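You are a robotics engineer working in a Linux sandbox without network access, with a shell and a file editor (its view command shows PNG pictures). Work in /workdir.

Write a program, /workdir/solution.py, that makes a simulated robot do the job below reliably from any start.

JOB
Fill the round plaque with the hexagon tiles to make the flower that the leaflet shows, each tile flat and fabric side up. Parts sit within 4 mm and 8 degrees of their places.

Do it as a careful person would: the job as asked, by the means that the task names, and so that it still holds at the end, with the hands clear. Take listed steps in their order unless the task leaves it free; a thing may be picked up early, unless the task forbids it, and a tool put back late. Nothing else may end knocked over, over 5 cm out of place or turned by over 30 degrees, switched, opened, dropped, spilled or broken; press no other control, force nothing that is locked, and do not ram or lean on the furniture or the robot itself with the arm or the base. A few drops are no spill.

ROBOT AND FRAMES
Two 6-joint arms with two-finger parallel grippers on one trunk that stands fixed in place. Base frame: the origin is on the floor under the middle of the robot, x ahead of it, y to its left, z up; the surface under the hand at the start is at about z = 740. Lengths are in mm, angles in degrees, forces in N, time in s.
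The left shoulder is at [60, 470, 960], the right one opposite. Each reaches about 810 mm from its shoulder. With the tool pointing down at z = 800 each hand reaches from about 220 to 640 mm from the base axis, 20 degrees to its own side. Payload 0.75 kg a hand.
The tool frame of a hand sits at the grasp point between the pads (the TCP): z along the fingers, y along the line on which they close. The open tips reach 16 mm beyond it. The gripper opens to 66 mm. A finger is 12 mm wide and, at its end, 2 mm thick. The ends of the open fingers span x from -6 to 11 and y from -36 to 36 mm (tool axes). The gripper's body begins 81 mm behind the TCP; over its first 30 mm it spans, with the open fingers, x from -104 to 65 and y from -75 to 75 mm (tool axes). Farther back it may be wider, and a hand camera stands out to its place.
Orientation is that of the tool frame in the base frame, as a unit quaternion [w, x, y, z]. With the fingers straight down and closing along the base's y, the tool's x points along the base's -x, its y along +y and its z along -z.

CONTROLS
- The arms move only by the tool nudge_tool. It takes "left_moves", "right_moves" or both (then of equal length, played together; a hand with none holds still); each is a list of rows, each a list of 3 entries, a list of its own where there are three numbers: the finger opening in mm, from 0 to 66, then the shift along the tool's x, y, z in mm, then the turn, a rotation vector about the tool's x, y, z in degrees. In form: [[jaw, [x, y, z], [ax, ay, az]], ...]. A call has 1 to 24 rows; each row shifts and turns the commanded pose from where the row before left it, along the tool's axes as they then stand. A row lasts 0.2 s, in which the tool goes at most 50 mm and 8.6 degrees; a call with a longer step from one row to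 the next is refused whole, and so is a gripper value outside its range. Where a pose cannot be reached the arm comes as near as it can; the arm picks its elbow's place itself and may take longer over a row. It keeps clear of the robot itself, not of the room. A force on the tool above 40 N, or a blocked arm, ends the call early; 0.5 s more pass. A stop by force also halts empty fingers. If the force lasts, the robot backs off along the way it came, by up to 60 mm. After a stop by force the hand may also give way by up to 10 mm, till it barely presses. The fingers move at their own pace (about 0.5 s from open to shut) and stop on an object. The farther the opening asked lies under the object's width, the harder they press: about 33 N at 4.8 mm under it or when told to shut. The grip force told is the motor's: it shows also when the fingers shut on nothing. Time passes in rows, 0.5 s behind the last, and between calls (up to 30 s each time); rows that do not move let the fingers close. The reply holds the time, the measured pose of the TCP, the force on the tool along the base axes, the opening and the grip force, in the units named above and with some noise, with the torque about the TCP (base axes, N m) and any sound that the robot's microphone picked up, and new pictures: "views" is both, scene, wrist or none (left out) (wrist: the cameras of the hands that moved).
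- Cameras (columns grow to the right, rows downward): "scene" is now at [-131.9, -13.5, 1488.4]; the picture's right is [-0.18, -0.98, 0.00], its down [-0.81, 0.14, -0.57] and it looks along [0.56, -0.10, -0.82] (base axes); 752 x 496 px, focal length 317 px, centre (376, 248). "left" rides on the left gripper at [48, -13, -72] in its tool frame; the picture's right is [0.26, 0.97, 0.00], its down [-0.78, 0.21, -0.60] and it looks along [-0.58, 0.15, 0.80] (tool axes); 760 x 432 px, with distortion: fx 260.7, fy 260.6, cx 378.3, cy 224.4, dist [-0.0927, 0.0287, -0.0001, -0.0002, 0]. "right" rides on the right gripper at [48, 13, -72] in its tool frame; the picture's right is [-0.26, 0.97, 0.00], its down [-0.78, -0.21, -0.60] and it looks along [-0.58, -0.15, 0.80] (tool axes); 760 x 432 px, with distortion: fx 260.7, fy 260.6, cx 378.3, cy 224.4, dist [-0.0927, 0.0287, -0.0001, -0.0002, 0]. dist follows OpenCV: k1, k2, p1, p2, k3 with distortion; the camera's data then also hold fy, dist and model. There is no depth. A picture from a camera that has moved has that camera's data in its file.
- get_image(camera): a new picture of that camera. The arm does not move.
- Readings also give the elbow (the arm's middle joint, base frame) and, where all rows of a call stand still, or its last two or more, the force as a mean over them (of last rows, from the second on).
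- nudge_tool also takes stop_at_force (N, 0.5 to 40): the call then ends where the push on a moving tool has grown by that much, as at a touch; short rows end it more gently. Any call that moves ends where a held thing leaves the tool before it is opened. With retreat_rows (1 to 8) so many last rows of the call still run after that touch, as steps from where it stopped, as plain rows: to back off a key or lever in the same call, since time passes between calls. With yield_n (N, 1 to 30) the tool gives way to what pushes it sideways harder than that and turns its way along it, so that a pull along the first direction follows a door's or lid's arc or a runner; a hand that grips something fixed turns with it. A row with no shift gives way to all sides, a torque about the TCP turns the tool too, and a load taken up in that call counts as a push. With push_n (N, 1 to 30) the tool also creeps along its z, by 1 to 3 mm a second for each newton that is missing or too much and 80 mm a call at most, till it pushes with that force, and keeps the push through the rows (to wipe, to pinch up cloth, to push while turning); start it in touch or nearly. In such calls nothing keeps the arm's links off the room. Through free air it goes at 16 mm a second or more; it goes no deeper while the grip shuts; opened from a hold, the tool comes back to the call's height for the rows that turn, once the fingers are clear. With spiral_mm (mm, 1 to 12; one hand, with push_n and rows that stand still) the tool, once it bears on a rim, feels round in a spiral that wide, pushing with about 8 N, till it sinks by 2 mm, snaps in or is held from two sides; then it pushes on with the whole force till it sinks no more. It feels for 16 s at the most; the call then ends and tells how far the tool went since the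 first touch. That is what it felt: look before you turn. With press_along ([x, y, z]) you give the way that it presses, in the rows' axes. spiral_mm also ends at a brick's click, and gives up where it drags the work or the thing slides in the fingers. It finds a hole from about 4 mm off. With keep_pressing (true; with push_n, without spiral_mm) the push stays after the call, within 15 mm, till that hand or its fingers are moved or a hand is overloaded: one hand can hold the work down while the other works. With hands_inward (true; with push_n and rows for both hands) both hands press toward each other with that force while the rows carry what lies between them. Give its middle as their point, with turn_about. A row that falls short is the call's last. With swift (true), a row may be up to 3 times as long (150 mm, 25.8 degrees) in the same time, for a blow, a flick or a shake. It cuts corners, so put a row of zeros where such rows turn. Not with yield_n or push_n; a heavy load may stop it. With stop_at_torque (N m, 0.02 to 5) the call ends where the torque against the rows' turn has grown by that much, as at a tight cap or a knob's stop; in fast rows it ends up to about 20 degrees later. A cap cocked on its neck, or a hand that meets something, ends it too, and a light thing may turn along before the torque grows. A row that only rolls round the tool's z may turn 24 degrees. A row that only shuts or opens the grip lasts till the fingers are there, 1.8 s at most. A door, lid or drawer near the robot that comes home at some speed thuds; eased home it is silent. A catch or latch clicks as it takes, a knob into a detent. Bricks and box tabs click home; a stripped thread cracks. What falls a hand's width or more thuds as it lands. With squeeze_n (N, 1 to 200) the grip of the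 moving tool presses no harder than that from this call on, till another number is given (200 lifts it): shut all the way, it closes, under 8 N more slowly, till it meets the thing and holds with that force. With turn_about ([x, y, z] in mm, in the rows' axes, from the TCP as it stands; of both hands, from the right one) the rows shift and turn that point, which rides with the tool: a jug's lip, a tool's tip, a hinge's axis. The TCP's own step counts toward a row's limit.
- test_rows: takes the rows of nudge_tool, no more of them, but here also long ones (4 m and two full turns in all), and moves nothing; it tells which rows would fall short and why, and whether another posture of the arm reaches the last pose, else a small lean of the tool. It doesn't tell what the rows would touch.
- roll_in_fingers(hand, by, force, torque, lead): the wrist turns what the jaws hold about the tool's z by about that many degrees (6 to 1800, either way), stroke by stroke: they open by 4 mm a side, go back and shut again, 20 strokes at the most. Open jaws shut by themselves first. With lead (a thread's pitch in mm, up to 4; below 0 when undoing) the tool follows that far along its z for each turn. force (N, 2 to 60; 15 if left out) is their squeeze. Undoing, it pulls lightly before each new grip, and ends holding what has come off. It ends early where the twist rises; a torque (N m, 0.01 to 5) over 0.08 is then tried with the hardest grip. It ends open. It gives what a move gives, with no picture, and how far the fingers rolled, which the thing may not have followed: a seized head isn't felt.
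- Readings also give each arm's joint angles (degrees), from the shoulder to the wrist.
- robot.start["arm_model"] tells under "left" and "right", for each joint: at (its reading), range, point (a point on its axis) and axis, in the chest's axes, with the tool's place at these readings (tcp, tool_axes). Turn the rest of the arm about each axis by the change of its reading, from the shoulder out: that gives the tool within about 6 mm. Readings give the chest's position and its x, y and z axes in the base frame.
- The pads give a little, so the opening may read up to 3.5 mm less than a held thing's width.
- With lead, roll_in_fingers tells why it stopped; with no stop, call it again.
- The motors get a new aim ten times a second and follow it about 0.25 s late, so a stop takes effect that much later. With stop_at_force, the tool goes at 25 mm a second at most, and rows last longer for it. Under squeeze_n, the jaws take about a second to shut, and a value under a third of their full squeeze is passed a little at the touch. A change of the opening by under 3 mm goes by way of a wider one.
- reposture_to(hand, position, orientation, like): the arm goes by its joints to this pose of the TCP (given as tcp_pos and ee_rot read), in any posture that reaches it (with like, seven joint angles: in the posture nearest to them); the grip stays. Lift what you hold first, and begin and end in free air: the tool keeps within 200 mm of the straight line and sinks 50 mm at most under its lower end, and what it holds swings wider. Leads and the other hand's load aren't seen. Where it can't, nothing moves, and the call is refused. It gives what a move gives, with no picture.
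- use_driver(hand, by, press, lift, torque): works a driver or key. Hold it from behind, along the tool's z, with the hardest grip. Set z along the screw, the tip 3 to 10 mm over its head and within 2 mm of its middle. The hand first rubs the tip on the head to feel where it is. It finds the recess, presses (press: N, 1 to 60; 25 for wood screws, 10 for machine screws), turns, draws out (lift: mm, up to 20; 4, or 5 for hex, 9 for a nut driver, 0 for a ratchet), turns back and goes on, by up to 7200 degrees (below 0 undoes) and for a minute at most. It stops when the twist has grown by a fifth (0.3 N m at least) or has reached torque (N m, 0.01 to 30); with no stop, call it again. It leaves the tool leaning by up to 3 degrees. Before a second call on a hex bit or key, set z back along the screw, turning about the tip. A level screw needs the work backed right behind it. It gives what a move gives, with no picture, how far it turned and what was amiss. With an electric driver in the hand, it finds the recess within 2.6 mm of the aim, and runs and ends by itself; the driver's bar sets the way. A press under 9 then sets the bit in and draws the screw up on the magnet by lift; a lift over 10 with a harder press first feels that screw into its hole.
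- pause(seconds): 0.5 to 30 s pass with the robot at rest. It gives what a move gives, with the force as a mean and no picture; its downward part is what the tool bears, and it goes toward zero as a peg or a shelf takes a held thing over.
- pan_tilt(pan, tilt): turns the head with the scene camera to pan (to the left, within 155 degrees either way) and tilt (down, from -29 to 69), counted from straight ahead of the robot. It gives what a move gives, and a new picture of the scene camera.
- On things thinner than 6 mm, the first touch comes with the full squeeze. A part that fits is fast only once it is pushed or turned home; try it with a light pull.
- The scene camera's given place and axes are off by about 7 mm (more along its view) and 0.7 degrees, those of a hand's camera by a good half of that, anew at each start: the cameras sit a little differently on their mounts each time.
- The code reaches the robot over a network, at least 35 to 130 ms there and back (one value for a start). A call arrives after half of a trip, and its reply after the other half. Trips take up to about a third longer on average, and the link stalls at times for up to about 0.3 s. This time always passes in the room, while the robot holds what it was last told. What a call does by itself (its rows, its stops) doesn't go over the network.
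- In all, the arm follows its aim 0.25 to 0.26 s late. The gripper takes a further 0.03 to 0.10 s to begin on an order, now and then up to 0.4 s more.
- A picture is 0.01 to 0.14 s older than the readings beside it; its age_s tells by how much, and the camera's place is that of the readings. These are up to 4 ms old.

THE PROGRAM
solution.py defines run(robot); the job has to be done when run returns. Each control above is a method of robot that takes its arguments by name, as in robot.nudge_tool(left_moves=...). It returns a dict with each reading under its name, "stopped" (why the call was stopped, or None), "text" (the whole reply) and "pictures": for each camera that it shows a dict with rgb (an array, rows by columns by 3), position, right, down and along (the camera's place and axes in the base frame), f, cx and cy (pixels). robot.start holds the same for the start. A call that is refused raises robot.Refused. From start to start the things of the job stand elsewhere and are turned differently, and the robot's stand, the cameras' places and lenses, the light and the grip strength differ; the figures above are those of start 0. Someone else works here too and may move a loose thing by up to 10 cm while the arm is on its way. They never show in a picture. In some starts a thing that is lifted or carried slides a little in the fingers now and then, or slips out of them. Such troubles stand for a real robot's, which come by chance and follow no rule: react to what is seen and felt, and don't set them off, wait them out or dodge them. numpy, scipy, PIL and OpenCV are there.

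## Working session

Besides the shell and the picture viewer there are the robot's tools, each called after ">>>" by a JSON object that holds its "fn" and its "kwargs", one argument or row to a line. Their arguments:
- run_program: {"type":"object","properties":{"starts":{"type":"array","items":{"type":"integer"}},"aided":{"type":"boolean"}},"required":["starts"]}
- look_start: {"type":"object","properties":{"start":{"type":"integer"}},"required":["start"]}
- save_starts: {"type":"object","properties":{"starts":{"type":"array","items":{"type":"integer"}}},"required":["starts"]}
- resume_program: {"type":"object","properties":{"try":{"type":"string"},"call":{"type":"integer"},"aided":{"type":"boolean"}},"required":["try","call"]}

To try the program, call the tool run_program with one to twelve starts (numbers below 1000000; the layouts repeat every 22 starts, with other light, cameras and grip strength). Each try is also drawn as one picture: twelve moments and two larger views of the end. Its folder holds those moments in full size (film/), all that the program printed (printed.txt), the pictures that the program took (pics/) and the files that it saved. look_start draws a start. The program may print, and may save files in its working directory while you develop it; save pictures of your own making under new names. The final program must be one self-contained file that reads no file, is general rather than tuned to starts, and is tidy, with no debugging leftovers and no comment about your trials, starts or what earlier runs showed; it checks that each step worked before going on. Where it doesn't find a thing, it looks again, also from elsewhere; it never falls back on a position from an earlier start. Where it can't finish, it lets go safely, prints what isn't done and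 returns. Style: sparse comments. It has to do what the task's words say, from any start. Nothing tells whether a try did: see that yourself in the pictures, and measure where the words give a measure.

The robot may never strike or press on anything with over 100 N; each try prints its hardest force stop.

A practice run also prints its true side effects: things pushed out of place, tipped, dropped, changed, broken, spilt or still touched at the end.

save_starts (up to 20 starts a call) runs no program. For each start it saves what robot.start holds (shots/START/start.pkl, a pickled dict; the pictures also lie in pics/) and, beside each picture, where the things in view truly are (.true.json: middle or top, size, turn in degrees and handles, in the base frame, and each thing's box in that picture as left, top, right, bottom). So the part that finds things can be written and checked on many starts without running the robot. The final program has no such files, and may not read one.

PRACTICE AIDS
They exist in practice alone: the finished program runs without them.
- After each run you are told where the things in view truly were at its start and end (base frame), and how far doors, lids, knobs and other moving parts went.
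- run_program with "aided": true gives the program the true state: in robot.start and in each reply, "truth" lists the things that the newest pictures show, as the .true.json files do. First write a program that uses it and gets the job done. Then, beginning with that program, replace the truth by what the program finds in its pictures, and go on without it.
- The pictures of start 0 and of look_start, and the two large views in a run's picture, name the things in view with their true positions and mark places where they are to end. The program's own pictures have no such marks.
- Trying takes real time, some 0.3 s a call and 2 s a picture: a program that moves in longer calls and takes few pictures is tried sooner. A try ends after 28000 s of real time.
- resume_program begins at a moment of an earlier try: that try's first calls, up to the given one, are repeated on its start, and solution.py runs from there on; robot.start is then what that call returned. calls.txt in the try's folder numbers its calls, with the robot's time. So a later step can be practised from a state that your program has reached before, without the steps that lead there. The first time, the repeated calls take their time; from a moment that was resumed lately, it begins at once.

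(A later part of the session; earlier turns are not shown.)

View /workdir/tmp/d.png

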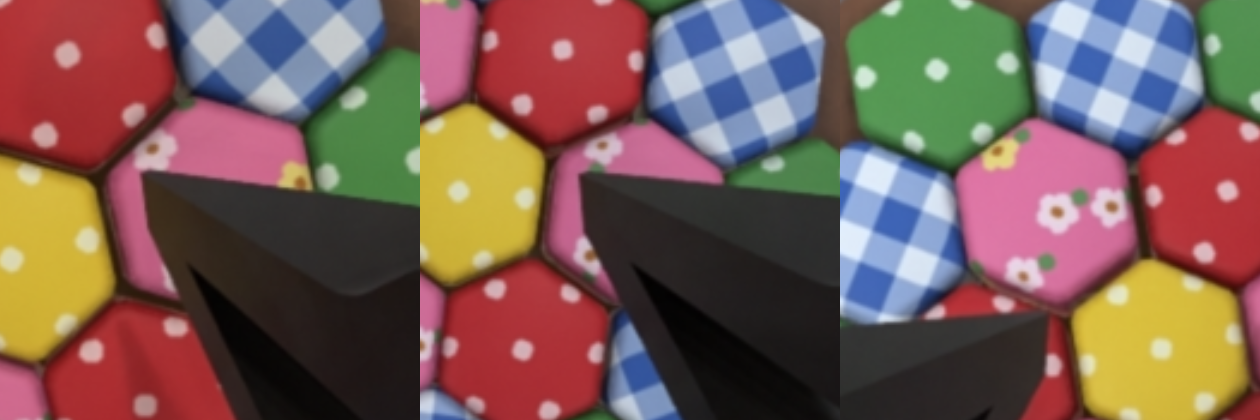

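View /workdir/runs/033_start315/film.png

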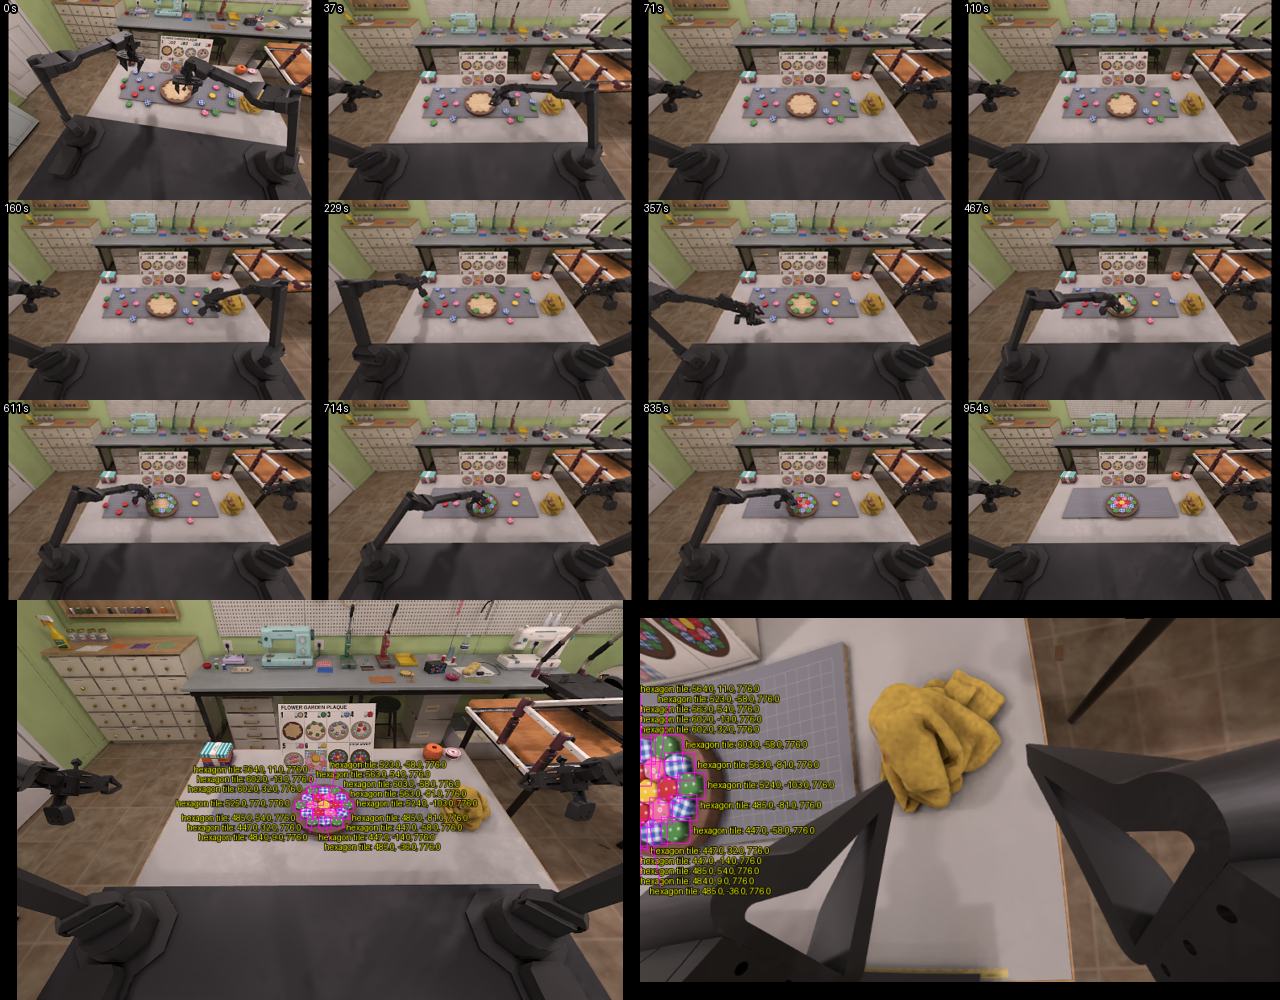

